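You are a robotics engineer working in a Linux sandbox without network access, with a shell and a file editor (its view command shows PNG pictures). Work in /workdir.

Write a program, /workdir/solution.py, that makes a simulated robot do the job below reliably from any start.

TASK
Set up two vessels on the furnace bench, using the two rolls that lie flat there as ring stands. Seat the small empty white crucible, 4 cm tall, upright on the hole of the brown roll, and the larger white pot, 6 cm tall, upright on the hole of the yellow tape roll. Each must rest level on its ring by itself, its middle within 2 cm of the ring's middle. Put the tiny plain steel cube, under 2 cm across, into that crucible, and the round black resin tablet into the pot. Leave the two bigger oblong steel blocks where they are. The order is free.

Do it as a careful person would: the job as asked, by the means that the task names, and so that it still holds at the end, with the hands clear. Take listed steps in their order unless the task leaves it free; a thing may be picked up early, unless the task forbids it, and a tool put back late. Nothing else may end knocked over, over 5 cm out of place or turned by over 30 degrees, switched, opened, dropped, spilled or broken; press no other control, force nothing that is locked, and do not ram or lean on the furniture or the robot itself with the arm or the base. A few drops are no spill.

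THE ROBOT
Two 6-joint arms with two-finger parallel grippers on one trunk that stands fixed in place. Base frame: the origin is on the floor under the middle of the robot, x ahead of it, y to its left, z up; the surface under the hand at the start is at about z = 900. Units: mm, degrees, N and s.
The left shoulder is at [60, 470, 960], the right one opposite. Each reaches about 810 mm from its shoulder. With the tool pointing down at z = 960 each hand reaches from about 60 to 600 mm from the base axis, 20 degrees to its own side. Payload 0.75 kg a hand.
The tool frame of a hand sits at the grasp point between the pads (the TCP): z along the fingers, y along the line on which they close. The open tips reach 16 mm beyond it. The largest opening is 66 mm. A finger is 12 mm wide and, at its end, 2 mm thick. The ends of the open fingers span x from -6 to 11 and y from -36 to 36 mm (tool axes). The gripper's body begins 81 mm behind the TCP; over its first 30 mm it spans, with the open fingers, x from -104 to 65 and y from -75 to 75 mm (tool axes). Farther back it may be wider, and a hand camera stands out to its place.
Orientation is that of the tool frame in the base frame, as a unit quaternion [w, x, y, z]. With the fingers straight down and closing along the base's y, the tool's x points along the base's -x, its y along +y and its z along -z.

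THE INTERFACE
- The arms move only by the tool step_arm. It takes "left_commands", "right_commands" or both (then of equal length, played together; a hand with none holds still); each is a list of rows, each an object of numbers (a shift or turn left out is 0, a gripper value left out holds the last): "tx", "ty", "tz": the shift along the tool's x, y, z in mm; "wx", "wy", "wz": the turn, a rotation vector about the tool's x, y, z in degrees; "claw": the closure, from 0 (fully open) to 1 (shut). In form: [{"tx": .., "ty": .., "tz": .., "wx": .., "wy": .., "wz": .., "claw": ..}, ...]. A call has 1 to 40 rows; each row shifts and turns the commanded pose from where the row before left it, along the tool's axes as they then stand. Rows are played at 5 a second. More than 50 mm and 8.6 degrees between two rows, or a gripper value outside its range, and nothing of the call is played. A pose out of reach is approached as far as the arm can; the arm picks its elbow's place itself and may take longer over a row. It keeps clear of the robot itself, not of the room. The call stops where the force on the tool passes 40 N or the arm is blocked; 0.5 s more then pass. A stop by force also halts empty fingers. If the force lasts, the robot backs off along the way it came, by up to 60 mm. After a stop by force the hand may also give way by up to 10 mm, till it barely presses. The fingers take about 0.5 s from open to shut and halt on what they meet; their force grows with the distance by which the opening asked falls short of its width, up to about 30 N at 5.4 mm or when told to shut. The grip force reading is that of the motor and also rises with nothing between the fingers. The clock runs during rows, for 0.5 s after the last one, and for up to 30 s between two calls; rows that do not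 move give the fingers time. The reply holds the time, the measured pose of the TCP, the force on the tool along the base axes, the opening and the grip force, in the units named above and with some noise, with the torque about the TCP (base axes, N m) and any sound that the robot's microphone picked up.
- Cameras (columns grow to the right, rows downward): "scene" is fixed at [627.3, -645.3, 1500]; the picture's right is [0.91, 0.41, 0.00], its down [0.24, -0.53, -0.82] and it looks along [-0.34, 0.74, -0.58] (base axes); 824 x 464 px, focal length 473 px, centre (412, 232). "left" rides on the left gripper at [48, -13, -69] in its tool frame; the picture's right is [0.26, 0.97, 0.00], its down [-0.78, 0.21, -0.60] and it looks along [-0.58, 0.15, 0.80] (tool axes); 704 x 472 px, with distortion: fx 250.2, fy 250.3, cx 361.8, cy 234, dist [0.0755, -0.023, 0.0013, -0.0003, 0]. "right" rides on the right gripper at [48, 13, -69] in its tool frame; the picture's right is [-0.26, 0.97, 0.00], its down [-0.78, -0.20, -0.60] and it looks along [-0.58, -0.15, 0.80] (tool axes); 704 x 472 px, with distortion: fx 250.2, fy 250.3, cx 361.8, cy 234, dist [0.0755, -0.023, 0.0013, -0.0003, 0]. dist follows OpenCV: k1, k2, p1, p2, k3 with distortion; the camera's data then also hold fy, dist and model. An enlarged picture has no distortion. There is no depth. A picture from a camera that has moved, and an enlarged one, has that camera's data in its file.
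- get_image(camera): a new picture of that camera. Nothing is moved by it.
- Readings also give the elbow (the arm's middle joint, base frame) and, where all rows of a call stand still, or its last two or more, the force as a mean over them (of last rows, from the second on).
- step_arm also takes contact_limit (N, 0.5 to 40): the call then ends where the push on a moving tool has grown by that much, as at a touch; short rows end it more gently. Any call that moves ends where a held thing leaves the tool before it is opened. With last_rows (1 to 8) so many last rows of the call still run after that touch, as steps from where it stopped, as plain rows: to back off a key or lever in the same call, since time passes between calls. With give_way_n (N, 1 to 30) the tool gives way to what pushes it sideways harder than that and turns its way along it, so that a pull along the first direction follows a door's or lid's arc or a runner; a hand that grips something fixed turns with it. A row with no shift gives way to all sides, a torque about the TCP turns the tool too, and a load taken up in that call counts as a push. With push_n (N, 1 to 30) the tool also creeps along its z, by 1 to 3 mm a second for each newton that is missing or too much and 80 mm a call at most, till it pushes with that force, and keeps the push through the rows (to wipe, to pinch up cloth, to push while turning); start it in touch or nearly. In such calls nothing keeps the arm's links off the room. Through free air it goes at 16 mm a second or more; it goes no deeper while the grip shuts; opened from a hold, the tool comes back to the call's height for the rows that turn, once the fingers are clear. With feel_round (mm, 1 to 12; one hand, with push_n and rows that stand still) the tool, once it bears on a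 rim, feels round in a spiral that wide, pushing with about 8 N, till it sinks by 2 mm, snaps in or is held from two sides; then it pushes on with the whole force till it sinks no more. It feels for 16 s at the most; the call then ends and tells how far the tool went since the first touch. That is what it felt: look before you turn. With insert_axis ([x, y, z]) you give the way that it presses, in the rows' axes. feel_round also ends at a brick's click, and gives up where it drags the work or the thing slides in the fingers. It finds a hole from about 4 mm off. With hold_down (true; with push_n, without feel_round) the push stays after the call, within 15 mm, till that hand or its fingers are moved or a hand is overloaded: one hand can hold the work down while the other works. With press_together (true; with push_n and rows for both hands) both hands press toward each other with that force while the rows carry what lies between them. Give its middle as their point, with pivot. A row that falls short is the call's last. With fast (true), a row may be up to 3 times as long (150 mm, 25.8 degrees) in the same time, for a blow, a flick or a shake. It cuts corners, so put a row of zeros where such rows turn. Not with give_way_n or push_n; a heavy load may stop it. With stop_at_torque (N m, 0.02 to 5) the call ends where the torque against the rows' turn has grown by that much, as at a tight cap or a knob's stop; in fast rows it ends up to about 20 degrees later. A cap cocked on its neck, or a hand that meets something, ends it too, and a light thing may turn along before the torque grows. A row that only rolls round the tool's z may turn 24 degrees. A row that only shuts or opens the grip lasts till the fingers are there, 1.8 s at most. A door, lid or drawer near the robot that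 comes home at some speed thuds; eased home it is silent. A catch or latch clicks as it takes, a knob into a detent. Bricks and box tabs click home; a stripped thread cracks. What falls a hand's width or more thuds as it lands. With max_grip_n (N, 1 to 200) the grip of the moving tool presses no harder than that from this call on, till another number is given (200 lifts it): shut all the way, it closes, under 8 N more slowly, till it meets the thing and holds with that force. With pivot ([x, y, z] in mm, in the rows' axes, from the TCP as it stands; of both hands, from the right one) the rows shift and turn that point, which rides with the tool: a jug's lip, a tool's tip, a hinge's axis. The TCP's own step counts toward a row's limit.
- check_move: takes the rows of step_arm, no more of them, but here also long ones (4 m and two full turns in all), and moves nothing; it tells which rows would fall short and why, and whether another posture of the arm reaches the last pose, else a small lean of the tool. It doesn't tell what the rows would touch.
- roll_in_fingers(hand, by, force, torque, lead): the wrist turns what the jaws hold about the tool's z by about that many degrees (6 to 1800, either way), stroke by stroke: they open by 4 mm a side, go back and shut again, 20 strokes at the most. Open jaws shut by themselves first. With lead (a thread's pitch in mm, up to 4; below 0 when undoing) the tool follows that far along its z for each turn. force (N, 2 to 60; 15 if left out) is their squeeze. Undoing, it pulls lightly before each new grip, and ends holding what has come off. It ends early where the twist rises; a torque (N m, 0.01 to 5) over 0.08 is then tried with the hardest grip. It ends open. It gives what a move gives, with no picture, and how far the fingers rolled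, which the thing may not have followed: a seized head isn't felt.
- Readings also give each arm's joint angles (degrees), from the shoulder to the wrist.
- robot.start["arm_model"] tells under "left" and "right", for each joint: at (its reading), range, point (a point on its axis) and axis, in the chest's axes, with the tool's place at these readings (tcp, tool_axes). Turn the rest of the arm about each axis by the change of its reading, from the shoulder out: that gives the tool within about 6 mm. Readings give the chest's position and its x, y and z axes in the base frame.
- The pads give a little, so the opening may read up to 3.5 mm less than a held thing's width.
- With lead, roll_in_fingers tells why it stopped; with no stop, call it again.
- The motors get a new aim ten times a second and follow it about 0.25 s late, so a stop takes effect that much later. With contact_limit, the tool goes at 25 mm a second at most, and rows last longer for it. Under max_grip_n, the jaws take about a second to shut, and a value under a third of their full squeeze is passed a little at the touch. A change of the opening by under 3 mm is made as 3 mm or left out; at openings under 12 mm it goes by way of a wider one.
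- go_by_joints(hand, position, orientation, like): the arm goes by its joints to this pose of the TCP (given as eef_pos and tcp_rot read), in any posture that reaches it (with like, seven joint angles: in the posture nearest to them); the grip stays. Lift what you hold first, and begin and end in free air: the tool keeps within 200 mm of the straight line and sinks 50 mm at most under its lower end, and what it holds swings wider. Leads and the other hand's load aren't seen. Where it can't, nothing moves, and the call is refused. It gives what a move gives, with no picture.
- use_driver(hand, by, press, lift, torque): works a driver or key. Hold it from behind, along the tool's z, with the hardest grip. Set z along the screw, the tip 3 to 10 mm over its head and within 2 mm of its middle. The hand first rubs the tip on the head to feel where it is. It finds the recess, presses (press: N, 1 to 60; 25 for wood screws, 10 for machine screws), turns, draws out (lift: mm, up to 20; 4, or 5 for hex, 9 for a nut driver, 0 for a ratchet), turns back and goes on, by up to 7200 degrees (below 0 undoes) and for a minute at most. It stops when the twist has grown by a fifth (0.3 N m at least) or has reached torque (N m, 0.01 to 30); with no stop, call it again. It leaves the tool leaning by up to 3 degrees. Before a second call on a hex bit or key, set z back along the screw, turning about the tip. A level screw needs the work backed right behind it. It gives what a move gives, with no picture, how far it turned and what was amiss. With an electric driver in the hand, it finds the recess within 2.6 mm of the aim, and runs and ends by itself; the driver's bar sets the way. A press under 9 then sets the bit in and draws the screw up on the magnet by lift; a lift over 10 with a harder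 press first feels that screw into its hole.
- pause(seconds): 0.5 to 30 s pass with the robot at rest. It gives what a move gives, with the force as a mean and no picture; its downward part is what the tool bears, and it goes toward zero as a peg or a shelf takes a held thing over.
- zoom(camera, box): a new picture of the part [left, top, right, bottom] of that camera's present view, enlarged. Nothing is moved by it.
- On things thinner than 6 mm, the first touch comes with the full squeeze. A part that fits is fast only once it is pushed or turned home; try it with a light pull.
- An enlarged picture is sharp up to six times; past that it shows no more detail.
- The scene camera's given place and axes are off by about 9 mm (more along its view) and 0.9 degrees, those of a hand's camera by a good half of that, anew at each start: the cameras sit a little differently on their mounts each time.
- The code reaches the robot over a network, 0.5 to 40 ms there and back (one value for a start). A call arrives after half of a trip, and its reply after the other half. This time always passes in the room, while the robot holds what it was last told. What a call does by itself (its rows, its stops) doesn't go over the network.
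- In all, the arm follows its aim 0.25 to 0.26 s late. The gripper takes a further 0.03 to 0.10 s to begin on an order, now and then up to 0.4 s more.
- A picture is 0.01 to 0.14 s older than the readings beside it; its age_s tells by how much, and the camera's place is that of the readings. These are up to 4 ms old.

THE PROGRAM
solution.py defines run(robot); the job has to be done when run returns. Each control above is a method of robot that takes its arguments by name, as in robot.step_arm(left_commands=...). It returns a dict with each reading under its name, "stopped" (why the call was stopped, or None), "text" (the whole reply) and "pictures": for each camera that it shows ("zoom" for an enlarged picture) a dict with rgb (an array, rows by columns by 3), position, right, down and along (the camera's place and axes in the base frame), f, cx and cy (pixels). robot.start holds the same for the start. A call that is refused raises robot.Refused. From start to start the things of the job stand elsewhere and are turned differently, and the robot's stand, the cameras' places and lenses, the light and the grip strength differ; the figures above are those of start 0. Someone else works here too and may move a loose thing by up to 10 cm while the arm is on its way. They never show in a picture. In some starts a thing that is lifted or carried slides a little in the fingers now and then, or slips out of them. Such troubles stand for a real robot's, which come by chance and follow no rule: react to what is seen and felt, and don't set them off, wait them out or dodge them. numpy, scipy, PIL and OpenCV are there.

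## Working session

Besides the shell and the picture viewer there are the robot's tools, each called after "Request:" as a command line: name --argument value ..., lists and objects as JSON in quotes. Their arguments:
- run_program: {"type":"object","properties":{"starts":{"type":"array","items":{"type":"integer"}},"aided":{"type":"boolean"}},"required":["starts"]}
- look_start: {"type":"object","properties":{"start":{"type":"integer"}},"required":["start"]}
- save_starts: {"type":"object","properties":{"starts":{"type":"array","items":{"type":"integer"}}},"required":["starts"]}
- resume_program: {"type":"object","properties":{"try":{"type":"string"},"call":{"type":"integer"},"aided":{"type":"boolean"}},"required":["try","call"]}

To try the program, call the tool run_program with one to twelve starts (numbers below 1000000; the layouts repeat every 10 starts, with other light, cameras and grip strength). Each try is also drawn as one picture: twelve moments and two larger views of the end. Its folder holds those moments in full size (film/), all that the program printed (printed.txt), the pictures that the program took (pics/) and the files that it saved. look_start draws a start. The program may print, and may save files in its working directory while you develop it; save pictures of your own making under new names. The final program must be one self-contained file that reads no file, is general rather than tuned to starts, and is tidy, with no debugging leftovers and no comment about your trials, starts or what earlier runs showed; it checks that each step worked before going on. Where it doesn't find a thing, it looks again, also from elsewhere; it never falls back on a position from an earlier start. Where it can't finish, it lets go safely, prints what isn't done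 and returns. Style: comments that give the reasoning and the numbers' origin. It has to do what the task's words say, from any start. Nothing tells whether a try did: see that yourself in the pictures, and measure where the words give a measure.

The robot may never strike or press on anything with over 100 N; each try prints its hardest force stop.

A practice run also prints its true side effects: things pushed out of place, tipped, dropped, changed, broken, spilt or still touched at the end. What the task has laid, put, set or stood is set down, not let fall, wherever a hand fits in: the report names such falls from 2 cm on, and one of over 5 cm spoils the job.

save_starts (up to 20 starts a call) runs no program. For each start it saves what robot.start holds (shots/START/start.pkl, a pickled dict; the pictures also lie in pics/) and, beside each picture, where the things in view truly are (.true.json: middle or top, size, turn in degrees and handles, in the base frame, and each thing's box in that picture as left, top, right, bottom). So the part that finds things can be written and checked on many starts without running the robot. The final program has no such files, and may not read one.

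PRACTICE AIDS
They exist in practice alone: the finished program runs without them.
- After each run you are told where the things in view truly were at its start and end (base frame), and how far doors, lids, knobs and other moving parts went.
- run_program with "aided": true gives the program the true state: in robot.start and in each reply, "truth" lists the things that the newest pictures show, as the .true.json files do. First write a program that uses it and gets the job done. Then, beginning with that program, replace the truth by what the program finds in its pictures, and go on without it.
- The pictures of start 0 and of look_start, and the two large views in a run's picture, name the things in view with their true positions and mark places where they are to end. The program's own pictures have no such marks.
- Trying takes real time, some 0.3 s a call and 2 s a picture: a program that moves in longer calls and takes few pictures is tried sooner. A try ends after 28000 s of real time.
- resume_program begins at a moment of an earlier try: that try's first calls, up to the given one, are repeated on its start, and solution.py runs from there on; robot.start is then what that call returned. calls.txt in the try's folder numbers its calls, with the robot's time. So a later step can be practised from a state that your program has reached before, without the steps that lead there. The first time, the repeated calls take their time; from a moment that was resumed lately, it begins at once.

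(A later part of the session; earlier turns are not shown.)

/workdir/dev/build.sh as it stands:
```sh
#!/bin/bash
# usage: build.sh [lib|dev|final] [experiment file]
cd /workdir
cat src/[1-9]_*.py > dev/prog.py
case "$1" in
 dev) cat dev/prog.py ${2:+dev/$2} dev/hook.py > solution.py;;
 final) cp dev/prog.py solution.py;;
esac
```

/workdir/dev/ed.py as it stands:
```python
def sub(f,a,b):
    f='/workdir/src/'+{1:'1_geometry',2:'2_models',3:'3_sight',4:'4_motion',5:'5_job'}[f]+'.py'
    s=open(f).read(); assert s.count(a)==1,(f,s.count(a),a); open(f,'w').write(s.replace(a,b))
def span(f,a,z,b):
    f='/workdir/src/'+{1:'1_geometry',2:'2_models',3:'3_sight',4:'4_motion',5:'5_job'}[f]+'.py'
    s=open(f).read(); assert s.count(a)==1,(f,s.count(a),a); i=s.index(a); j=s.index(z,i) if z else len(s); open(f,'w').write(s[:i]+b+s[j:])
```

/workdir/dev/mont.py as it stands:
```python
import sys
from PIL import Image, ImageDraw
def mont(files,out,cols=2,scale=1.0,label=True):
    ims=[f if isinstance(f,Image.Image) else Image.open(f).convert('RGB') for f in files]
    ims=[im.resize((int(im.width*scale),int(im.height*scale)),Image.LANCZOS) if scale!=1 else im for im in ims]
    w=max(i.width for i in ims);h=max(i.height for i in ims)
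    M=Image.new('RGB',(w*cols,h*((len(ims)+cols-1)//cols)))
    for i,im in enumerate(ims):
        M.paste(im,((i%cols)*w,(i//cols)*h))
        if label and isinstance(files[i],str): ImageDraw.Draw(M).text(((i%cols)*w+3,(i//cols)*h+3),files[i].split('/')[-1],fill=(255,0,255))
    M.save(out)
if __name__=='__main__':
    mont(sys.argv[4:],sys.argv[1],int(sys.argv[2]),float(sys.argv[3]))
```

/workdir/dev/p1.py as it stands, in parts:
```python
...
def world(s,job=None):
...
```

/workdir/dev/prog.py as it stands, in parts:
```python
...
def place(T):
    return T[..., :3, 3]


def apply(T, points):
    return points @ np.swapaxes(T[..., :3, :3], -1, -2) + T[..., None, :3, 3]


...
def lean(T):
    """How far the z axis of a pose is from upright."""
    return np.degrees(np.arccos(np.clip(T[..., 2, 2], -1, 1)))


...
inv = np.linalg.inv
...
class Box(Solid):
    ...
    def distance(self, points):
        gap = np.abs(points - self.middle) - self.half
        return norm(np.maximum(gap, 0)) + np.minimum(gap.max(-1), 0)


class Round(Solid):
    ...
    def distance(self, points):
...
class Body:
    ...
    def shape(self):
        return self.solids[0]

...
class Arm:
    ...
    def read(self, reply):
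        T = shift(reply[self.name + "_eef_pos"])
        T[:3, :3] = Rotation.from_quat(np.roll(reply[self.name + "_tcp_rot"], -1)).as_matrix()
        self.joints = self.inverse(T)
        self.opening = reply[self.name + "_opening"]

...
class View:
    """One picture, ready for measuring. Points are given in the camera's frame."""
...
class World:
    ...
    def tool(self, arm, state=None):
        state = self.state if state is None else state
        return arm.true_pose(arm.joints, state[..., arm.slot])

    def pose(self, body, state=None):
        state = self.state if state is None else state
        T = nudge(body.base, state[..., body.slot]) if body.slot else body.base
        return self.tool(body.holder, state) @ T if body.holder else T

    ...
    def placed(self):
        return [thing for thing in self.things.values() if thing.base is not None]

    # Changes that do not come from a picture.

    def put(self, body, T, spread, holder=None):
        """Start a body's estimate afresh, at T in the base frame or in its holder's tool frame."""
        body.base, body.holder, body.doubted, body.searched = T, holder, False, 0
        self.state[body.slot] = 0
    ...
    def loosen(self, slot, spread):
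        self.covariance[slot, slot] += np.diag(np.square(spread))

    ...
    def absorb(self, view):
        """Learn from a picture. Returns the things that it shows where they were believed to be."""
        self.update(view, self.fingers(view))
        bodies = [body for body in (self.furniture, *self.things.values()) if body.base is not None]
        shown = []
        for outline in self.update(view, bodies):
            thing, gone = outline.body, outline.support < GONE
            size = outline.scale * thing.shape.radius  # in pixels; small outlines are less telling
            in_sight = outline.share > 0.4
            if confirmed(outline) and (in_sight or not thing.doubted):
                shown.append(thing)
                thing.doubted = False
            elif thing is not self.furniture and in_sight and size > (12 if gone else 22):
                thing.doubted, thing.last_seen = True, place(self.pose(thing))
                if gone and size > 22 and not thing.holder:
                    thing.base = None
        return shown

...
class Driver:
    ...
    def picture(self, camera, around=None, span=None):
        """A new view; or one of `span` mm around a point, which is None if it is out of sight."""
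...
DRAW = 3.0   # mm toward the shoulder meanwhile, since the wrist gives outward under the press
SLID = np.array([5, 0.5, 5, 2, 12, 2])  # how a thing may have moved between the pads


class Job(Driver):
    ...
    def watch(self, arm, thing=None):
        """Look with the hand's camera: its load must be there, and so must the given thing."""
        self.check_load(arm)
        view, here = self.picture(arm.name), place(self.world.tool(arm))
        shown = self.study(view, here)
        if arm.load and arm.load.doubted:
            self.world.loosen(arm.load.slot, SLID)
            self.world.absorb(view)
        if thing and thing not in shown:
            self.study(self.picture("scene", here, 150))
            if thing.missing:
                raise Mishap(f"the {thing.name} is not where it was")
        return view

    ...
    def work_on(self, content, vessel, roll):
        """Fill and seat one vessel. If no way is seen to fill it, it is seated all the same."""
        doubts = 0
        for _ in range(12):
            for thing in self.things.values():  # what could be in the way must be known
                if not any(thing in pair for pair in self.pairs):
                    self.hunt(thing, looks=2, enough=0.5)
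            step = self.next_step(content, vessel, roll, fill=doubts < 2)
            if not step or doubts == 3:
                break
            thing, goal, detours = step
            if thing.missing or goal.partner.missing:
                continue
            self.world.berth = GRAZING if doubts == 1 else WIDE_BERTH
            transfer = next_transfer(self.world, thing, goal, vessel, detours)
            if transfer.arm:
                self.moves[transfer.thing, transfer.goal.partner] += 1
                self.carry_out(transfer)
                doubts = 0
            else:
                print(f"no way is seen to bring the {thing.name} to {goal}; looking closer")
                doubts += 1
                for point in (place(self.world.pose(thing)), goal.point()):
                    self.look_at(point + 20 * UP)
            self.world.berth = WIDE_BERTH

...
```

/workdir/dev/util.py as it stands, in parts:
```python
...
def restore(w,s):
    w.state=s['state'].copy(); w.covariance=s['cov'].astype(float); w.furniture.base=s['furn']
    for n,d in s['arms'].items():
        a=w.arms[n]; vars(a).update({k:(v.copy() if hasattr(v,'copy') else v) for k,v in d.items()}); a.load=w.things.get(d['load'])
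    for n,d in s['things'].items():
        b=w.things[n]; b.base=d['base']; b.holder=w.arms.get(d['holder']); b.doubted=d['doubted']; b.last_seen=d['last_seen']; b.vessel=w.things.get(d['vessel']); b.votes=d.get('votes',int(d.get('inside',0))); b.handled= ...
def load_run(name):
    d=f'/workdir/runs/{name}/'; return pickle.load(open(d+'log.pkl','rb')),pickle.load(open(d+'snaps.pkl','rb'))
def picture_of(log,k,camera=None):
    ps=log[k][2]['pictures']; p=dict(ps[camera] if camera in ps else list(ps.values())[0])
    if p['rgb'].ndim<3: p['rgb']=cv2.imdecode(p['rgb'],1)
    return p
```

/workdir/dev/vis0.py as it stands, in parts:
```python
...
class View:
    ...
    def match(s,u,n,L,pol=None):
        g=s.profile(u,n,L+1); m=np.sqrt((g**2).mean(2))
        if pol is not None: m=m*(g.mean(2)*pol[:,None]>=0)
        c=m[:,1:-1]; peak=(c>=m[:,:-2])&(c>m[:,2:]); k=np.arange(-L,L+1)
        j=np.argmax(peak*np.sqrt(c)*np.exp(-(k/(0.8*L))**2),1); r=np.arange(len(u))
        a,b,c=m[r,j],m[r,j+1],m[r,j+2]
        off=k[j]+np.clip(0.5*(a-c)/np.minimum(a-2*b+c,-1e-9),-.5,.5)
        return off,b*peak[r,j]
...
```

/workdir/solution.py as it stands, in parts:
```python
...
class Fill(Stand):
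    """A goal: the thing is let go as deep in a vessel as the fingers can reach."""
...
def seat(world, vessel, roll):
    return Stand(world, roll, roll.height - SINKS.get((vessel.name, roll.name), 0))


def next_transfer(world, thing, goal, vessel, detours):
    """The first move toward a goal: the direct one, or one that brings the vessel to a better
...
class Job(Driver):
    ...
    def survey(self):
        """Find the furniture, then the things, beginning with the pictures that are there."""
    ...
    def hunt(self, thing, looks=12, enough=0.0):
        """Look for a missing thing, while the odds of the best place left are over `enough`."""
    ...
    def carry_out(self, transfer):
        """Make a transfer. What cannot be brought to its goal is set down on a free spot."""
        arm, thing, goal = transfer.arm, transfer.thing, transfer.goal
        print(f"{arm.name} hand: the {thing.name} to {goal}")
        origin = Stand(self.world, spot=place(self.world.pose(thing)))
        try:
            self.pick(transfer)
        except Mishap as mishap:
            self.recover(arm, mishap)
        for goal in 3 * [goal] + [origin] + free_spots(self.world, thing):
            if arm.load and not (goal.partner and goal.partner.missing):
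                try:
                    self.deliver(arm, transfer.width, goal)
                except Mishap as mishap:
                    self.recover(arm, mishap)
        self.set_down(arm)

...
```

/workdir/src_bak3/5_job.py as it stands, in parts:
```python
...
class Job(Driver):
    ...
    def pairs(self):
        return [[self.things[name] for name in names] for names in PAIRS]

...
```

View /workdir/runs/020_start58/film.png

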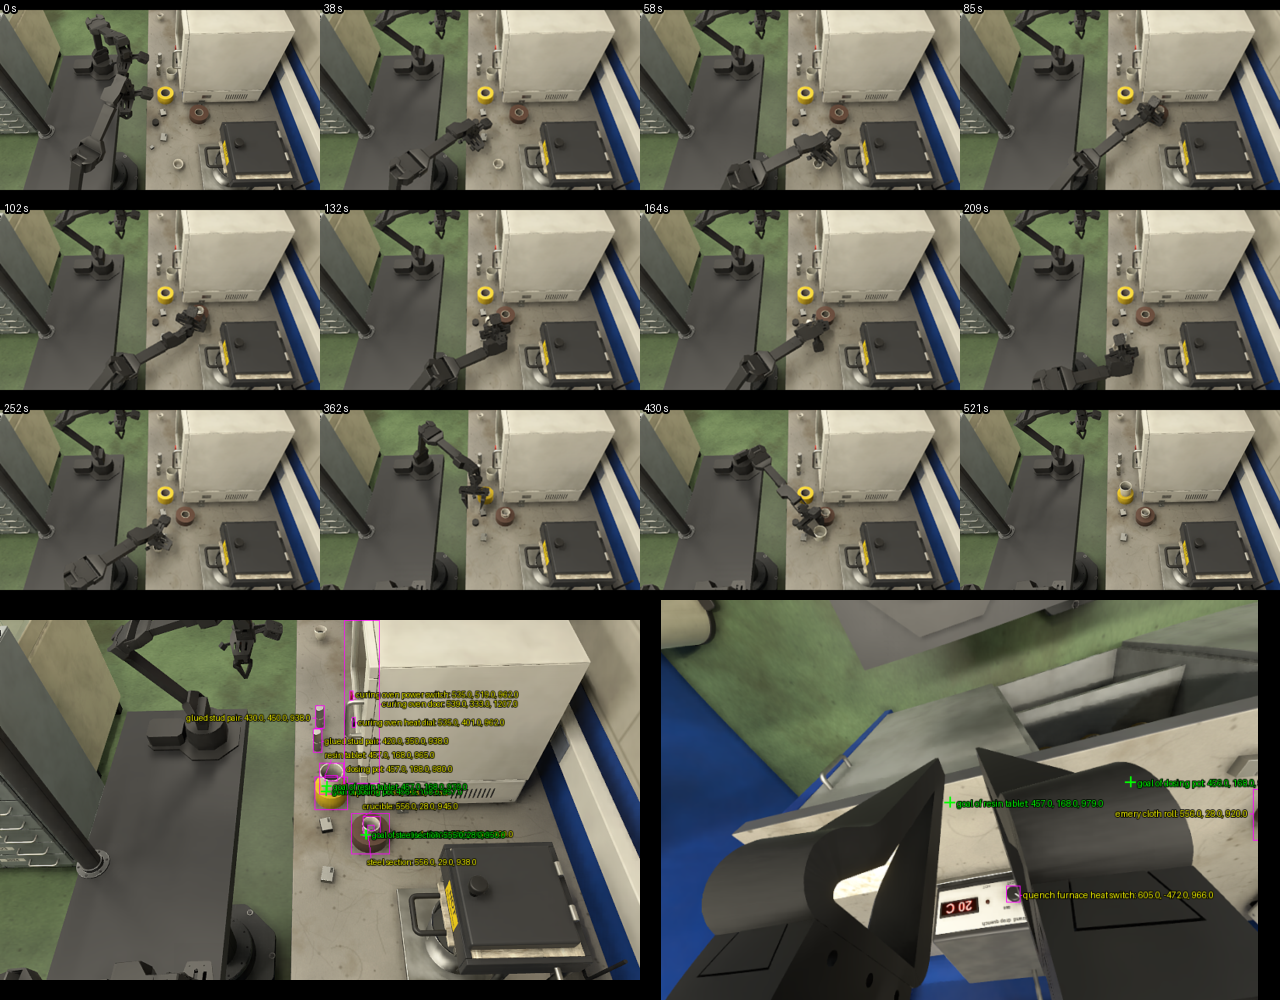

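```bash
cd /workdir; python3 dev/mont.py /tmp/m.png 3 0.62 runs/020_start58/o052_right.jpg runs/020_start58/o057_right.jpg runs/020_start58/o067_right.jpg runs/020_start58/o070_right.jpg runs/020_start58/o072_right.jpg runs/020_start58/o080_right.jpg; python3 - <<'E'
import pickle,numpy as np
L=pickle.load(open('/workdir/runs/020_start58/log.pkl','rb'))
for i in list(range(50,59))+list(range(66,84)):
    n,kw,r=L[i]
    t={x['name']:x for x in r.get('truth',[]) or []}
    print(i,n,r.get('right_eef_pos'),r.get('right_wrist_force'),r.get('right_opening'),[(k[:5],t[k]['centre'],t[k].get('tilt')) for k in ('crucible','emery cloth roll') if k in t])
E
```

```text
50 step_arm [621.9, 37.5, 979.1] [-10.4, -7.8, -7.6] 43.4 [('cruci', [630.0, 40.0, 954.0], 0), ('emery', [630.0, 40.0, 920.0], 0)]
51 step_arm [621.9, 37.8, 975.8] [-19.0, -14.8, -4.8] 43.4 [('cruci', [630.0, 41.0, 951.0], 0), ('emery', [630.0, 40.0, 920.0], 0)]
52 get_image None None None [('cruci', [630.0, 41.0, 951.0], 0), ('emery', [630.0, 40.0, 920.0], 0)]
53 step_arm [620.3, 36.3, 968.9] [27.3, 23.3, 2.4] 42.7 [('cruci', [630.0, 40.0, 945.0], 6), ('emery', [630.0, 40.0, 920.0], 0)]
54 step_arm [620.9, 36.6, 971.2] [0.8, 0.0, -1.3] 42.7 [('cruci', [631.0, 41.0, 947.0], 7), ('emery', [630.0, 40.0, 920.0], 0)]
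55 step_arm [620.9, 36.6, 970.7] [17.5, 13.3, 2.8] 59.5 [('cruci', [631.0, 40.0, 944.0], 9), ('emery', [630.0, 40.0, 920.0], 0)]
56 step_arm [593.6, 9.1, 988.4] [22.6, 19.7, -1.1] 59.5 [('cruci', [631.0, 40.0, 944.0], 9), ('emery', [630.0, 40.0, 920.0], 0)]
57 get_image None None None [('cruci', [631.0, 40.0, 944.0], 9), ('emery', [630.0, 40.0, 920.0], 0)]
58 step_arm [593.4, 8.2, 989.0] [17.5, 15.2, -3.9] 65.5 [('cruci', [631.0, 40.0, 944.0], 9), ('emery', [630.0, 40.0, 920.0], 0)]
66 step_arm [623.2, 30.7, 967.5] [-21.7, -14.7, 3.2] 65.5 [('cruci', [631.0, 40.0, 944.0], 9), ('emery', [630.0, 40.0, 920.0], 0)]
67 get_image None None None [('cruci', [631.0, 40.0, 944.0], 9), ('emery', [630.0, 40.0, 920.0], 0)]
68 step_arm [623.0, 32.6, 968.0] [5.4, 2.5, 2.3] 42.3 [('cruci', [630.0, 41.0, 944.0], 9), ('emery', [630.0, 41.0, 920.0], 0)]
69 step_arm [621.1, 27.5, 986.5] [20.6, 12.7, -6.4] 42.3 [('cruci', [628.0, 36.0, 963.0], 9), ('emery', [628.0, 36.0, 920.0], 0)]
70 get_image None None None [('cruci', [628.0, 36.0, 963.0], 9), ('emery', [628.0, 36.0, 920.0], 0)]
71 step_arm [620.9, 35.3, 994.8] [-28.0, -23.8, -4.8] 42.3 [('cruci', [628.0, 38.0, 967.0], 0), ('emery', [628.0, 36.0, 920.0], 0)]
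72 get_image None None None [('cruci', [628.0, 38.0, 967.0], 0), ('emery', [628.0, 36.0, 920.0], 0)]
73 step_arm [625.2, 39.0, 982.6] [-28.0, -21.3, -3.4] 42.0 [('cruci', [631.0, 41.0, 955.0], 3), ('emery', [628.0, 36.0, 920.0], 0)]
74 get_image None None None [('cruci', [631.0, 41.0, 955.0], 3), ('emery', [628.0, 36.0, 920.0], 0)]
75 step_arm [625.9, 39.9, 982.9] [-25.7, -20.1, -1.5] 42.0 [('cruci', [632.0, 41.0, 955.0], 5), ('emery', [628.0, 36.0, 920.0], 0)]
76 step_arm [626.4, 39.3, 980.7] [-19.7, -16.3, 0.5] 42.0 [('cruci', [631.0, 40.0, 953.0], 7), ('emery', [628.0, 36.0, 920.0], 0)]
77 get_image None None None [('cruci', [631.0, 40.0, 953.0], 7), ('emery', [628.0, 36.0, 920.0], 0)]
78 step_arm [625.6, 39.5, 975.7] [30.3, 24.4, 1.6] 41.6 [('cruci', [630.0, 39.0, 949.0], 12), ('emery', [628.0, 37.0, 920.0], 0)]
79 step_arm [625.4, 38.1, 971.4] [17.9, 14.6, 3.5] 41.6 [('cruci', [630.0, 37.0, 945.0], 12), ('emery', [629.0, 37.0, 920.0], 0)]
80 get_image None None None [('cruci', [630.0, 37.0, 945.0], 12), ('emery', [629.0, 37.0, 920.0], 0)]
81 step_arm [469.7, -12.4, 952.9] [-18.3, -9.6, -0.3] 40.2 [('cruci', [467.0, 5.0, 953.0], 61), ('emery', [557.0, 31.0, 920.0], 0)]
82 get_image None None None [('cruci', [467.0, 5.0, 953.0], 61), ('emery', [557.0, 31.0, 920.0], 0)]
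83 get_image None None None [('cruci', [467.0, 5.0, 953.0], 61), ('emery', [557.0, 31.0, 920.0], 0)]
```

View /tmp/m.png

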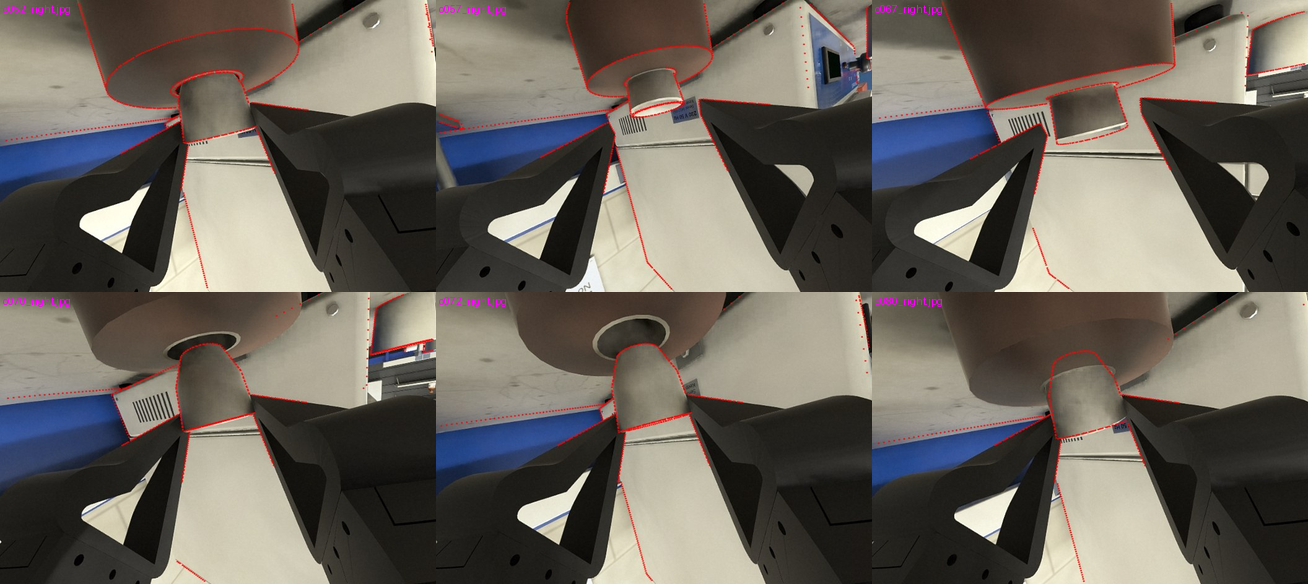

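```bash
cd /workdir; export OMP_NUM_THREADS=1; cat dev/util.py | head -70; cat > dev/s1.py <<'E'
import pickle,numpy as np,glob,re,sys
np.set_printoptions(suppress=True,precision=1,linewidth=220)
from multiprocessing import Pool
def one(d):
    out=[]
    try: L=pickle.load(open(d+'/log.pkl','rb')); tr=open(d+'/trace.txt').read().split('\n')
    except Exception as e: return []
    cur=None
    for i,l in enumerate(tr):
        if '## ' in l and 'hand:' in l: cur=l
        m=re.match(r'(\d+) CLAW (\w+) 59\.',l)
        if m and cur and 'crucible to the brown' in cur:
            c=int(m[1]); arm=m[2]
            def T(k):
                t={x['name']:x for x in L[k][2].get('truth',[]) or []}
                return t.get('crucible'),t.get('emery cloth roll')
            mv=[x for x in tr[:i] if ' MOVE ' in x][-1]
            try:
                s=' '.join('%2d'%T(k)[0]['tilt'] for k in (c-3,c-2,c-1,c,c+1))
                off=np.subtract(T(c-3)[0]['centre'],T(c-3)[1]['centre']); rm=np.subtract(T(c)[1]['centre'],T(c-3)[1]['centre'])[:2]
            except Exception as e: continue
            est=[x for x in tr[i:] if 'true crucible' in x][:1]
            out.append('%s %3d %s tilt %s | off %s roll moved %s | %s | %s'%(d[5:],c,arm[0],s,off,rm,mv[mv.index('az'):][:75],est[0][-9:] if est else ''))
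    return out
if __name__=='__main__':
    ds=sorted(sum((glob.glob('runs/'+p) for p in sys.argv[1:]),[]))
    with Pool(4) as p:
        for o in p.map(one,ds): print(*o,sep='\n') if o else None
E
python3 dev/s1.py '01[4-9]_*' '020_*'; python3 - <<'E'
import pickle
L=pickle.load(open('/workdir/runs/020_start58/log.pkl','rb'))
print([x for x in L[55][2]['truth'] if x['name']=='crucible'])
E
```

```text
import sys; sys.path.insert(0,'/workdir/dev')
import numpy as np, pickle, json, cv2, time
from PIL import Image
from mont import mont
np.set_printoptions(precision=2,suppress=True,linewidth=200)
NAMES={'crucible':['crucible'],'emery cloth roll':['brown roll'],'dosing pot':['pot'],'tape roll':['yellow roll'],'steel section':['cube'],'resin tablet':['tablet'],'steel test block':['block','second block'],'glued stud pair':['stud','second stud']}
ROOM={0:(0,0),1:(0,0),5:(0,0),2:(100,-50),6:(100,-50),8:(100,-50),3:(50,-50),4:(50,-50),9:(50,-50),7:(50,150)}
def truths(s):
    out={}
    for c in('scene','left','right'):
        d=json.load(open(f'/workdir/shots/{s}/pics/000_{c}.true.json'))
        if isinstance(d,dict): d=d.get('things',d)
        for t in d: out[(t['name'],tuple(np.round(t.get('centre',[0,0,0]))))]=t
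    return list(out.values())
def true_of(name,p,tr):
    c=[t for t in tr if name in NAMES.get(t['name'],[])]
    return min(c,key=lambda t:np.hypot(*(np.array(t['centre'][:2])-p[:2]))) if c else None
def overlay(P,w,view,rgb,z=2,hull=False):
    im=cv2.resize(rgb,None,fx=z,fy=z,interpolation=cv2.INTER_CUBIC).copy()
    bodies=[b for b in (w.furniture,*w.things.values()) if b.base is not None and not b.inside]+w.fingers(view)
    os_=w.outlines(view,bodies,w.state)
    dot=lambda a,c:cv2.circle(im,(int(round(((a[0]+.5)*z-.5)*16)),int(round(((a[1]+.5)*z-.5)*16))),int(8+3*z),c,-1,cv2.LINE_AA,4)
    for o,T in zip(os_,w.relatives(view,os_,w.state)):
        for a in o.project(view,T)[0]: dot(a,(255,0,255) if o.body.doubted else (255,0,0))
    if hull:
        C=np.linalg.inv(w.camera(view)); L=[]
        for arm in w.arms.values():
            f,r=w.arm_solids(arm); L+=f+(r if arm.name!=view.camera else [])
        if w.furniture.base is not None: L+=[(b,w.pose(w.furniture)) for b in w.fittings]
        for s,T in L:
            i,_=s.edges_from(np.linalg.inv(C@T)[:3,3]); X=P.apply(C@T,np.concatenate([s.points[i]+k*s.steps[i] for k in(-.4,-.2,0,.2,.4)]))
            for a in view.pixels(X[view.shows(X)]): dot(a,(0,255,255))
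    return Image.fromarray(im)

def snapshot(w):
    an=lambda a:a.name if a else None
    return dict(state=w.state.copy(),cov=w.covariance.astype(np.float32),furn=w.furniture.base,
      arms={n:dict(joints=a.joints.copy(),opening=a.opening,command=a.command.copy(),friction=a.friction.copy(),droop=a.droop.copy(),load=an(a.load),gripped=a.gripped,mount=a.mount) for n,a in w.arms.items()},
      things={n:dict(base=b.base,holder=an(b.holder),doubted=b.doubted,last_seen=b.last_seen,vessel=an(b.vessel),votes=b.votes,handled=b.handled,variant=[i for i,v in enumerate(b.variants) if v is b.solids][0]) for n,b in w.things.items()})
def restore(w,s):
    w.state=s['state'].copy(); w.covariance=s['cov'].astype(float); w.furniture.base=s['furn']
    for n,d in s['arms'].items():
        a=w.arms[n]; vars(a).update({k:(v.copy() if hasattr(v,'copy') else v) for k,v in d.items()}); a.load=w.things.get(d['load'])
    for n,d in s['things'].items():
        b=w.things[n]; b.base=d['base']; b.holder=w.arms.get(d['holder']); b.doubted=d['doubted']; b.last_seen=d['last_seen']; b.vessel=w.things.get(d['vessel']); b.votes=d.get('votes',int(d.get('inside',0))); b.handled=d.get('handled',False); b.solids=b.variants[d['variant']]
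def load_run(name):
    d=f'/workdir/runs/{name}/'; return pickle.load(open(d+'log.pkl','rb')),pickle.load(open(d+'snaps.pkl','rb'))
def picture_of(log,k,camera=None):
    ps=log[k][2]['pictures']; p=dict(ps[camera] if camera in ps else list(ps.values())[0])
    if p['rgb'].ndim<3: p['rgb']=cv2.imdecode(p['rgb'],1)
    return p
014_start0  57 r tilt  1  1  1  2  2 | off [ 0.  1. 25.] roll moved [0. 0.] | az 30 t 45 miss [1.2 1.8 9. 0.7 -1. 0.3] q [56. -18. 39. 29.] F 18  |  lean 3.1
014_start0  93 r tilt  1  1  1  3  3 | off [ 0.  0. 25.] roll moved [0. 0.] | az 30 t 46 miss [0.7 1.2 8.4 0.3 -1.1 0.3] q [60. -20. 37. 30.] F 18  |  lean 3.1
014_start1  69 r tilt  0  0  0  0  0 | off [ 0.  0. 25.] roll moved [ 1. -1.] | az 0 t 35 miss [1.3 0.4 8.3 0.4 -1.2 0.5] q [107. -37. 44. 66.] F 14  |  lean 1.2
014_start3  82 r tilt  1  1  1  1  1 | off [ 0.  0. 25.] roll moved [0. 0.] | az 45 t 55 miss [1.2 1.2 8.2 1.1 -0.6 -0.3] q [49. 15. 28. -13.] F 17  |  lean 1.6
014_start8  52 r tilt  0  1  1  0  1 | off [ 0.  0. 25.] roll moved [0. 0.] | az 45 t 60 miss [0.6 0.3 8.5 0.6 -1. 0.1] q [37. 5. 25. -6.] F 20  |  lean 1.3
015_start20  55 r tilt  2  3  3  3  3 | off [ 0.  0. 25.] roll moved [0. 0.] | az 30 t 50 miss [-0.6 1.1 8.7 0.2 -0.6 0.3] q [63. -25. 33. 35.] F 9  |  lean 1.5
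015_start22  34 r tilt  2  3  3  3  3 | off [ 0.  0. 25.] roll moved [0. 0.] | az 15 t 46 miss [1.4 0.1 9.3 0.5 -1. 0.3] q [88. -39. 31. 54.] F 11  |  lean 1.0
015_start23  85 r tilt  4  4  4  4  4 | off [-1.  0. 25.] roll moved [0. 0.] | az 30 t 55 miss [0.7 0.5 9.6 0.5 -0.7 0.1] q [47. -16. 31. 25.] F 11  |  lean 2.6
015_start25  53 r tilt  7  8  8  8  9 | off [ 1.  0. 25.] roll moved [0. 0.] | az 30 t 53 miss [1. 1. 9.7 0.2 -0.9 -0.] q [41. -25. 37. 33.] F 11  |  lean 6.3
015_start25  81 l tilt  2  2  2  3  3 | off [ 0.  0. 25.] roll moved [0. 0.] | az -0 t 59 miss [0.4 -0.6 10. -0.3 -1. -0.1] q [54. 56. 52. -81.] F 10  |  lean 4.0
015_start25 107 l tilt  2  2  2  2  2 | off [ 0.  0. 25.] roll moved [0. 0.] | az -15 t 55 miss [1. -1.3 9. -0.3 -0.8 -0.6] q [63. 43. 36. -62.] F 14  |  lean 0.8
015_start27  62 r tilt  5  6  6  4  4 | off [ 0.  0. 25.] roll moved [0. 0.] | az 30 t 51 miss [1. 0.4 8.7 0.4 -0.9 0.2] q [86. -41. 24. 51.] F 11  |  lean 2.5
015_start28  64 r tilt  2  2  2  2  3 | off [ 0.  0. 25.] roll moved [0. 0.] | az 45 t 58 miss [1. 0.1 9.1 0.5 -0.7 -0.1] q [33. 6. 29. -6.] F 34  |  lean 2.4
015_start28 183 r tilt  1  1  1  1  1 | off [ 0.  0. 25.] roll moved [0. 0.] | az 30 t 71 miss [1.1 -0.2 8.4 0.4 -0.8 0.3] q [49. -70. 15. 75.] F 4  |  lean 0.4
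016_start20  52 r tilt  1  1  1  1  1 | off [ 1.  0. 29.] roll moved [0. 0.] | az 30 t 46 miss [1.6 1.2 9.7 0.8 -0.3 0.2] q [58. -18. 38. 29.] F 24  |  lean 1.0
016_start20  74 r tilt  1  6  6  6  6 | off [ 2.  1. 31.] roll moved [0. 0.] | az 30 t 47 miss [1.5 0.9 9. 0.7 -0.5 0.2] q [58. -17. 37. 29.] F 11  |  lean 5.0
016_start20  95 r tilt  1  1  1  1  1 | off [ 1.  0. 31.] roll moved [0. 0.] | az 30 t 49 miss [1.5 1.5 9.2 0.9 -0.8 0.] q [63. -23. 32. 34.] F 25  |  lean 1.0
016_start20 118 r tilt  0  1  1  1  1 | off [ 2. -1. 30.] roll moved [0. 0.] | az 30 t 45 miss [0.6 0.8 9.3 0.8 -0.7 -0.] q [56. -19. 41. 28.] F 27  |  lean 1.5
016_start20 142 r tilt  1  1  1  4  4 | off [ 1.  1. 30.] roll moved [2. 2.] | az 30 t 47 miss [1.3 2.1 9.2 0.4 -1. 0.1] q [59. -21. 37. 30.] F 9  |  lean 3.5
016_start20 165 r tilt  0  1  1  1  1 | off [ 0.  1. 31.] roll moved [-1. -1.] | az 30 t 45 miss [1.2 1.5 8.9 0.6 -0.6 -0.1] q [58. -16. 38. 28.] F 27  |  lean 0.7
016_start20 187 r tilt  1  1  2  2  2 | off [ 0.  0. 31.] roll moved [0. 0.] | az 30 t 46 miss [0.3 0.8 9.8 0.7 -0.8 -0.2] q [59. -19. 38. 30.] F 26  |  lean 1.8
016_start20 209 r tilt  0  1  2  2  2 | off [ 1. -1. 30.] roll moved [1. 1.] | az 30 t 45 miss [1.3 1.3 8.2 0.5 -1. -0.1] q [58. -18. 39. 29.] F 16  |  lean 1.1
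016_start20 232 r tilt  0  0  0  0  0 | off [ 2. -1. 31.] roll moved [-2. -2.] | az 30 t 45 miss [0.5 0.7 8.8 0.8 -0.5 -0.1] q [59. -18. 40. 29.] F 27  |  lean 0.5
016_start23  68 r tilt  1  3  4  4  4 | off [ 1.  0. 29.] roll moved [0. 0.] | az 30 t 54 miss [1. 1.1 8.5 0.1 -0.6 -0.1] q [45. -15. 34. 24.] F 11  |  lean 3.3
016_start23  94 r tilt  0  1  1  1  1 | off [ 0. -1. 31.] roll moved [-1. -1.] | az 30 t 61 miss [1.1 0.9 8.5 0.6 -0.9 0.2] q [59. -36. 19. 44.] F 27  |  lean 1.9
016_start23 115 r tilt  2  2  2  2  2 | off [ 0.  1. 31.] roll moved [ 0. -1.] | az 30 t 55 miss [0.5 -0.1 9.1 0.3 -0.5 0.2] q [51. -16. 30. 26.] F 34  |  lean 0.9
016_start23 142 r tilt  2  2  2  2  2 | off [ 0.  1. 30.] roll moved [2. 1.] | az 30 t 55 miss [1.5 0.5 8.6 0.5 -0.9 -0.2] q [50. -18. 30. 28.] F 16  |  lean 1.2
016_start23 164 r tilt  1  1  1  1  1 | off [ 1.  1. 31.] roll moved [-2. -1.] | az 30 t 55 miss [0.4 0.7 8.8 0.3 -0.7 0.1] q [51. -17. 30. 27.] F 26  |  lean 0.5
016_start23 185 r tilt  1  1  1  1  1 | off [ 1.  0. 31.] roll moved [-1. -1.] | az 30 t 55 miss [0.2 0.5 8.9 0.4 -0.4 0.1] q [51. -17. 30. 27.] F 33  |  lean 0.7
016_start23 206 r tilt  1  2  2  2  2 | off [ 2. -1. 30.] roll moved [2. 1.] | az 30 t 55 miss [1.6 0.5 8.6 0.8 -0.7 0.2] q [51. -17. 29. 27.] F 14  |  lean 1.5
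016_start23 231 r tilt  1  1  1  1  1 | off [ 1. -1. 29.] roll moved [ 0. -1.] | az 30 t 54 miss [1.3 0.6 9.2 0.5 -0.7 -0.1] q [51. -17. 30. 27.] F 34  |  lean 1.4
016_start25  58 r tilt  4  1  1  1  1 | off [ 2.  1. 29.] roll moved [1. 1.] | az 30 t 52 miss [0.1 0.9 10.3 0.4 -0.8 0.5] q [44. -23. 36. 32.] F 31  |  lean 1.2
016_start25  97 l tilt  1  1  1  1  1 | off [-1.  0. 31.] roll moved [0. 0.] | az -0 t 61 miss [1.6 -0.6 8.2 -0. -1. -0.5] q [56. 60. 51. -84.] F 17  |  lean 0.7
016_start25 119 l tilt  1  1  1  3  3 | off [ 1.  1. 30.] roll moved [-1.  1.] | az 0 t 61 miss [0.4 -1.1 9.1 -0.6 -0.8 -0.3] q [58. 60. 51. -85.] F 18  |  lean 4.3
016_start25 140 l tilt  1  2  2  2  2 | off [ 2.  0. 31.] roll moved [1. 0.] | az -15 t 55 miss [1.7 -1.8 8.8 0.1 -1.3 -0.5] q [65. 46. 36. -64.] F 18  |  lean 1.5
016_start25 165 l tilt  2  2  3  3  3 | off [ 1.  1. 29.] roll moved [0. 0.] | az -15 t 55 miss [0.5 -0.7 9.7 -0.2 -0.7 -0.2] q [64. 44. 37. -64.] F 13  |  lean 1.8
016_start25 188 l tilt  2  1  2  2  2 | off [ 1.  0. 30.] roll moved [-1.  1.] | az -15 t 54 miss [0.7 -1.1 9.6 -0.3 -0.8 -0.2] q [64. 44. 37. -63.] F 26  |  lean 0.9
016_start25 217 l tilt  2  5  5  5  5 | off [ 1.  1. 30.] roll moved [ 1. -1.] | az 0 t 62 miss [1.1 -1.9 8.1 0.6 -1.2 -0.8] q [60. 63. 50. -88.] F 17  |  lean 5.0
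016_start25 239 l tilt  1  1  1  1  1 | off [ 1.  1. 30.] roll moved [ 2. -1.] | az -15 t 49 miss [1. -1.2 9.1 -0.4 -0.9 0.] q [57. 32. 43. -52.] F 13  |  lean 0.8
016_start25 261 l tilt  1  1  1  1  1 | off [ 1. -1. 31.] roll moved [-1.  1.] | az -15 t 54 miss [1. -0.6 9.2 -0.5 -1. -0.1] q [66. 45. 36. -64.] F 25  |  lean 0.4
016_start27  47 r tilt  1  3  3  3  3 | off [ 0.  1. 30.] roll moved [0. 0.] | az 30 t 45 miss [1.9 1.2 9.1 0.4 -1.1 0.5] q [79. -24. 32. 34.] F 14  |  lean 2.1
016_start27  78 l tilt  1  0  0  0  0 | off [ 2.  0. 29.] roll moved [ 1. -1.] | az -30 t 54 miss [0.1 -1.9 10.2 -0.7 -1. -0.4] q [65. 38. 31. -52.] F 12  |  lean 1.9
016_start27 103 l tilt  2  2  2  2  2 | off [ 2.  0. 30.] roll moved [0. 0.] | az -45 t 45 miss [0.6 -1.6 9.6 -0.6 -0.6 0.2] q [57. 1. 38. -7.] F 29  |  lean 3.0
016_start27 126 l tilt  1  2  2  2  2 | off [ 2.  0. 29.] roll moved [0. 0.] | az -45 t 45 miss [0.4 -1.9 10. -0.8 -0.5 -0.1] q [57. -0. 38. -6.] F 26  |  lean 0.3
016_start27 153 l tilt  2  2  2  6  6 | off [ 0.  1. 29.] roll moved [ 0. -1.] | az -30 t 50 miss [0.5 -2.4 10.9 -0.4 -1.2 -0.2] q [59. 27. 37. -42.] F 13  |  lean 5.9
016_start27 179 r tilt  1  1  1  1  1 | off [ 0.  1. 31.] roll moved [0. 0.] | az 30 t 45 miss [2.1 1.7 8.2 0.7 -1.2 0.7] q [80. -24. 31. 35.] F 20  |  lean 1.0
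016_start27 209 l tilt  2  4  4  4  4 | off [ 1.  0. 30.] roll moved [0. 0.] | az -30 t 49 miss [1.2 -2.8 5.3 -0.6 -1. -0.5] q [60. 26. 37. -41.] F 14  |  lean 2.8
016_start27 232 l tilt  2  3  3  3  3 | off [ 1.  0. 32.] roll moved [ 1. -1.] | az -30 t 50 miss [1. -1.5 8.8 -0.7 -0.8 0.2] q [61. 27. 36. -43.] F 8  |  lean 2.2
016_start27 259 l tilt  0  1  1  2  2 | off [ 2.  0. 30.] roll moved [-1.  1.] | az -30 t 49 miss [0.6 -1.1 9.8 -0.8 -0.5 -0.] q [60. 22. 37. -39.] F 29  |  lean 1.0
017_start30  78 r tilt  2  1  1  0  0 | off [ 1.  1. 31.] roll moved [-2. -1.] | az 30 t 47 miss [0.3 1.1 10.1 1. -0.9 0.2] q [60. -20. 36. 30.] F 26  |  lean 0.7
017_start31  98 r tilt  2  2  2  2  2 | off [ 1.  1. 30.] roll moved [1. 0.] | az 0 t 36 miss [3.4 2.3 8.7 0.2 -1.2 0.3] q [107. -37. 43. 68.] F 17  |  lean 2.0
017_start32 102 r tilt  1  1  1  1  1 | off [ 0.  1. 31.] roll moved [0. 0.] | az 30 t 25 miss [1.8 1.3 8.9 0.6 -1.3 -0.3] q [68. -5. 56. 9.] F 24  |  lean 1.0
018_start35  71 l tilt  1  1  1  1  1 | off [ 1.  1. 31.] roll moved [-1.  1.] | az -15 t 48 miss [1.1 -1.6 9.9 -0.7 -1.1 -0.4] q [57. 32. 43. -51.] F 29  |  lean 0.4
018_start35 223 l tilt  1  1  2  2  2 | off [ 0.  1. 29.] roll moved [0. 1.] | az -15 t 49 miss [2.4 -1.5 10.4 -0.2 -0.9 -0.2] q [58. 34. 43. -53.] F 28  |  lean 1.5
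018_start36  66 r tilt  1  0  0  1  1 | off [ 1.  0. 32.] roll moved [-1. -1.] | az 45 t 44 miss [1.4 1.3 9.3 0.9 -1. -0.2] q [60. -2. 37. -0.] F 29  |  lean 0.1
018_start37  66 r tilt  1  4  4  5  5 | off [ 2.  1. 31.] roll moved [1. 0.] | az 15 t 45 miss [1.5 2. 9. 0.5 -0.9 0.1] q [76. -40. 41. 63.] F 18  |  lean 5.0
018_start38  68 r tilt  0  1  1  1  1 | off [ 1. -1. 31.] roll moved [-2. -2.] | az 45 t 60 miss [0.7 -0.2 8.1 0.5 -0.5 -0.2] q [44. 8. 21. -8.] F 36  |  lean 1.9
018_start39 102 r tilt  0  1  1  2  2 | off [ 0.  0. 29.] roll moved [0. 0.] | az 45 t 30 miss [2. 1.1 9. 0.6 -0.9 0.] q [59. -0. 54. -3.] F 29  |  lean 1.3
019_start40  70 l tilt  0  3  3  3  3 | off [-1.  0. 32.] roll moved [-1.  1.] | az -0 t 65 miss [1.5 -0.5 6.8 -0.3 -0.4 -0.] q [60. 68. 54. -93.] F 28  |  lean 1.0
019_start41 101 r tilt  0  5  5  5  5 | off [ 0. -1. 29.] roll moved [1. 0.] | az 0 t 35 miss [2.3 2. 5.9 0.6 -1. -0.2] q [107. -36. 42. 68.] F 15  |  lean 4.9
019_start41 239 r tilt  0  0  1  1  1 | off [ 1. -1. 30.] roll moved [1. 0.] | az -0 t 36 miss [2.8 2.1 8.9 0.5 -1.3 0.4] q [107. -38. 42. 68.] F 16  |  lean 0.7
019_start43  92 r tilt  1  2  2  2  3 | off [ 1.  2. 32.] roll moved [-2. -2.] | az 45 t 54 miss [0.1 -0.2 7.8 0.8 -0.7 -0.] q [49. 15. 30. -13.] F 34  |  lean 1.4
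019_start44  75 r tilt  0  1  1  1  1 | off [-1.  0. 31.] roll moved [0. 0.] | az 30 t 20 miss [1.6 1.1 9.4 0.9 -1.3 0.2] q [79. -3. 57. 8.] F 22  |  lean 0.2
019_start45 102 l tilt  2  1  1  1  1 | off [ 0.  0. 29.] roll moved [-1.  0.] | az -15 t 55 miss [1.5 -2. 10.2 -0.4 -0.9 -0.3] q [66. 46. 35. -66.] F 25  |  lean 0.9
019_start49  83 r tilt  1  2  2  2  2 | off [ 1.  1. 32.] roll moved [0. 0.] | az 45 t 36 miss [1.8 1.6 8.7 0.5 -1.2 -0.1] q [68. -0. 43. -4.] F 26  |  lean 1.7
020_start50  45 r tilt  0  1  1  1  1 | off [ 2.  0. 29.] roll moved [0. 0.] | az 30 t 47 miss [1.9 1.6 10. 1.2 -1.2 0.] q [59. -19. 36. 31.] F 25  |  lean 0.6
020_start51  56 r tilt  1  1  1  1  1 | off [ 1.  0. 30.] roll moved [1. 0.] | az 0 t 35 miss [3.1 1.2 7.7 -0. -1. 0.2] q [107. -36. 43. 67.] F 15  |  lean 1.2
020_start52  56 r tilt  1  0  1  0  0 | off [ 1.  0. 30.] roll moved [-1.  0.] | az 30 t 26 miss [1.8 1.1 8.8 0.6 -0.8 -0.] q [68. -4. 56. 9.] F 24  |  lean 0.4
020_start53  44 r tilt  1  2  3  3  4 | off [ 1.  0. 32.] roll moved [-1. -1.] | az 45 t 53 miss [0.8 1.4 8.4 0.8 -0.8 -0.] q [46. 15. 32. -13.] F 31  |  lean 2.8
020_start53 125 r tilt  1  2  2  3  3 | off [ 1. -1. 31.] roll moved [-2. -1.] | az 45 t 62 miss [0.6 1.2 8. 0.7 -0.6 0.2] q [61. 29. 15. -28.] F 28  |  lean 4.3
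020_start54  54 r tilt  1  1  2  3  3 | off [ 0.  0. 29.] roll moved [1. 0.] | az 30 t 20 miss [2.4 1.5 9.5 0.9 -1.3 -0.1] q [78. -3. 58. 9.] F 22  |  lean 1.9
020_start55  48 r tilt  4  3  3  3  3 | off [ 2.  1. 29.] roll moved [1. 1.] | az 30 t 52 miss [1.3 1.8 9.9 0.9 -1. 0.] q [42. -21. 37. 31.] F 32  |  lean 0.7
020_start56  51 r tilt  1  1  1  1  1 | off [-1.  1. 29.] roll moved [0. 0.] | az 45 t 41 miss [2. 2.1 9.8 0.5 -0.8 0.3] q [57. -2. 42. 0.] F 31  |  lean 0.6
020_start57  62 r tilt  0  1  1  2  2 | off [ 2.  2. 31.] roll moved [1. 1.] | az 30 t 46 miss [2.7 2.6 10.1 0.5 -1.3 0.5] q [80. -28. 31. 38.] F 20  |  lean 2.4
020_start58  55 r tilt  0  6  7  9  9 | off [ 0.  1. 31.] roll moved [0. 0.] | az 45 t 60 miss [1.4 1.3 7.5 1. -0.9 -0.2] q [40. 7. 23. -7.] F 36  |  lean 4.3
020_start58 120 r tilt  1  1  1  1  1 | off [ 2.  0. 29.] roll moved [ 0. -2.] | az 30 t 49 miss [1.1 1. 9.5 0.3 -0.8 -0.] q [54. -25. 35. 35.] F 31  |  lean 0.2
020_start58 194 r tilt  1  1  1  1  1 | off [ 1.  0. 31.] roll moved [-1. -1.] | az 45 t 50 miss [0.8 0.9 9.5 0.8 -0.8 -0.2] q [58. -1. 28. 3.] F 25  |  lean 0.8
020_start59  74 r tilt  1  3  3  3  3 | off [ 1.  1. 30.] roll moved [1. 0.] | az 30 t 30 miss [0.6 1.6 8.7 0.8 -1. 0.1] q [60. -11. 53. 19.] F 20  |  lean 3.1
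[{'name': 'crucible', 'centre': [631.0, 40.0, 944.0], 'size': [46.0, 46.0, 40.0], 'yaw': 122.0, 'tilt': 9, 'foot_top_z': [920.0, 968.0]}]
```

```bash
cd /workdir; export OMP_NUM_THREADS=1 OPENBLAS_NUM_THREADS=1; python3 - <<'E'
import sys; sys.path.insert(0,'dev')
from ed import *
sub(3,'''        return [thing for thing in self.things.values() if thing.base is not None]
''','''        return [thing for thing in self.things.values() if thing.base is not None]

    def at_hand(self, thing):
        """Whether fingers or their load can have touched it: these reach 60 mm from the TCP."""
        tools = np.array([place(self.tool(arm)) for arm in self.arms.values()])
        return thing.shape.distance(apply(inv(self.pose(thing)), tools)).min() < 60
''')
sub(3,'''                if gone and size > 22 and not thing.holder:
                    thing.base = None
''','''                # What is at hand may only have been nudged, and so remains an obstacle.
                if gone and size > 22 and not self.at_hand(thing):
                    thing.base = None
''')
sub(5,'''        if arm.load and arm.load.doubted:
            self.world.loosen(arm.load.slot, SLID)
            self.world.absorb(view)
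''','''        touched = [each for each in world.placed() if each.doubted and world.at_hand(each)]
        if touched:  # they get a second chance, with more freedom
            for each in touched:
                world.loosen(each.slot, SLID if each.holder else NUDGED)
            shown = world.absorb(view)
''')
sub(5,'''        view, here = self.picture(arm.name), place(self.world.tool(arm))
''','''        world = self.world
        view, here = self.picture(arm.name), place(world.tool(arm))
''')
sub(5,'''SLID = np.array([5, 0.5, 5, 2, 12, 2])  # how a thing may have moved between the pads
''','''SLID = np.array([5, 0.5, 5, 2, 12, 2])  # how a thing may have moved between the pads,
NUDGED = np.array([4, 4, 0, 0, 0, 5])   # and one that was touched where it stands
''')
sub(5,'''                if not any(thing in pair for pair in self.pairs):
''','''                if thing not in (content, vessel, roll) and not thing.vessel:
''')
E
dev/build.sh lib; cat dev/k6.py | head -40; ls dev/x_*; cat dev/x_seat.py 2>/dev/null
```

```text
from util import *
import prog as P
from prog import *
import p1
for run,ks in(('018_start33',(18,20,22,23)),('018_start39',(65,)),('018_start35',(39,164))):
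  log,snaps=load_run(run)
  R=type('R',(),{'start':log[0][2]}); j=P.Job(R); w=j.world; w.furniture.count=1
  for k,cam,pre,post,names in snaps:
    if k in ks:
        restore(w,pre); t0=time.time(); sh=j.study(View(cam,picture_of(log,k,cam))); print(run,k,cam,[(b.name,place(w.pose(b)).round(),round(lean(w.pose(b)))) for b in sh if b.name in('cube','crucible')],'votes',w.things['cube'].votes,'%.1fs'%(time.time()-t0))
        if run.endswith('33') and not w.things['crucible'].missing:
            th=w.things['crucible']; t=next_transfer(w,th,seat(w,th,w.things['brown roll']),th,[])
            if t.arm: p1.show(j,t); print()
            else: print('no way')
dev/x_press.py
dev/x_slip.py
```

```bash
cd /workdir/dev; export OMP_NUM_THREADS=1 OPENBLAS_NUM_THREADS=1; cat x_press.py; cat > k7.py <<'E'
from util import *
import prog as P
from prog import *
log,snaps=load_run('020_start58')
R=type('R',(),{'start':log[0][2]}); j=P.Job(R); w=j.world; w.furniture.count=1
for k,cam,pre,post,names in snaps:
    if k in (70,):
        restore(w,pre); j.picture=lambda *a:View(cam,picture_of(log,k,cam))
        b=w.things['brown roll']; print(place(w.pose(b)))
        j.watch(j.arms['right']); print(b.doubted,place(w.pose(b)),lean(w.pose(w.things['crucible'])))
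E
python3 k7.py
```

```text
def _work(self):
    global YIELD
    self.survey(); c,v,r=self.pairs[0]; w=self.world
    self.hunt(c); self.hunt(v); self.hunt(r)
    for _ in range(4):
        if not c.inside and self.hunt(c):
            if c.inside: break
            self.carry_out(next_transfer(w,c,Fill(w,v),v,[seat(w,v,r)]))
    for i in range(9):
        YIELD=(0.17,0,0.33)[i%3]; self.hunt(v); self.hunt(r)
        for a in self.arms.values(): a.tried=[]
        t=next_transfer(w,v,seat(w,v,r),v,[])
        if not t.arm: break
        self.carry_out(t); tr=self.robot.truth
        print('RESULT',YIELD,'tilt',tr['crucible']['tilt'],'est %.1f'%(lean(w.pose(v)) if v.base is not None else -1),'roll',tr['emery cloth roll']['centre'])
Job.work=_work
[626.68  41.68 899.92]
False [623.39  37.66 900.15] 9.351073924499072
```

```bash
cd /workdir; cat > dev/x_grip.py <<'E'

def _work(self):
    global GRIP_FORCE
    self.survey(); c,v,r=self.pairs[0]; w=self.world
    self.hunt(c); self.hunt(v); self.hunt(r)
    for _ in range(4):
        if not c.inside and self.hunt(c):
            if c.inside: break
            self.carry_out(next_transfer(w,c,Fill(w,v),v,[seat(w,v,r)]))
    res=[]
    for i in range(12):
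        GRIP_FORCE=(28,15)[i%2]; self.hunt(v); self.hunt(r)
        for a in self.arms.values(): a.tried=[]
        t=next_transfer(w,v,seat(w,v,r),v,[])
        if not t.arm: break
        self.carry_out(t); tr=self.robot.truth
        res.append((GRIP_FORCE,tr['crucible']['tilt'],round(float(lean(w.pose(v))),1) if v.base is not None else -1))
    import builtins; builtins.print('RESULT',res,tr['emery cloth roll']['centre'])
Job.work=_work
E
dev/build.sh dev x_grip.py; sed -i 's/print(f"{arm.name} hand: the {thing.name} to {goal}")/print(f"{arm.name} hand: the {thing.name} to {goal}",file=open("steps.txt","a"))/' solution.py
```

```text
(no output)
```

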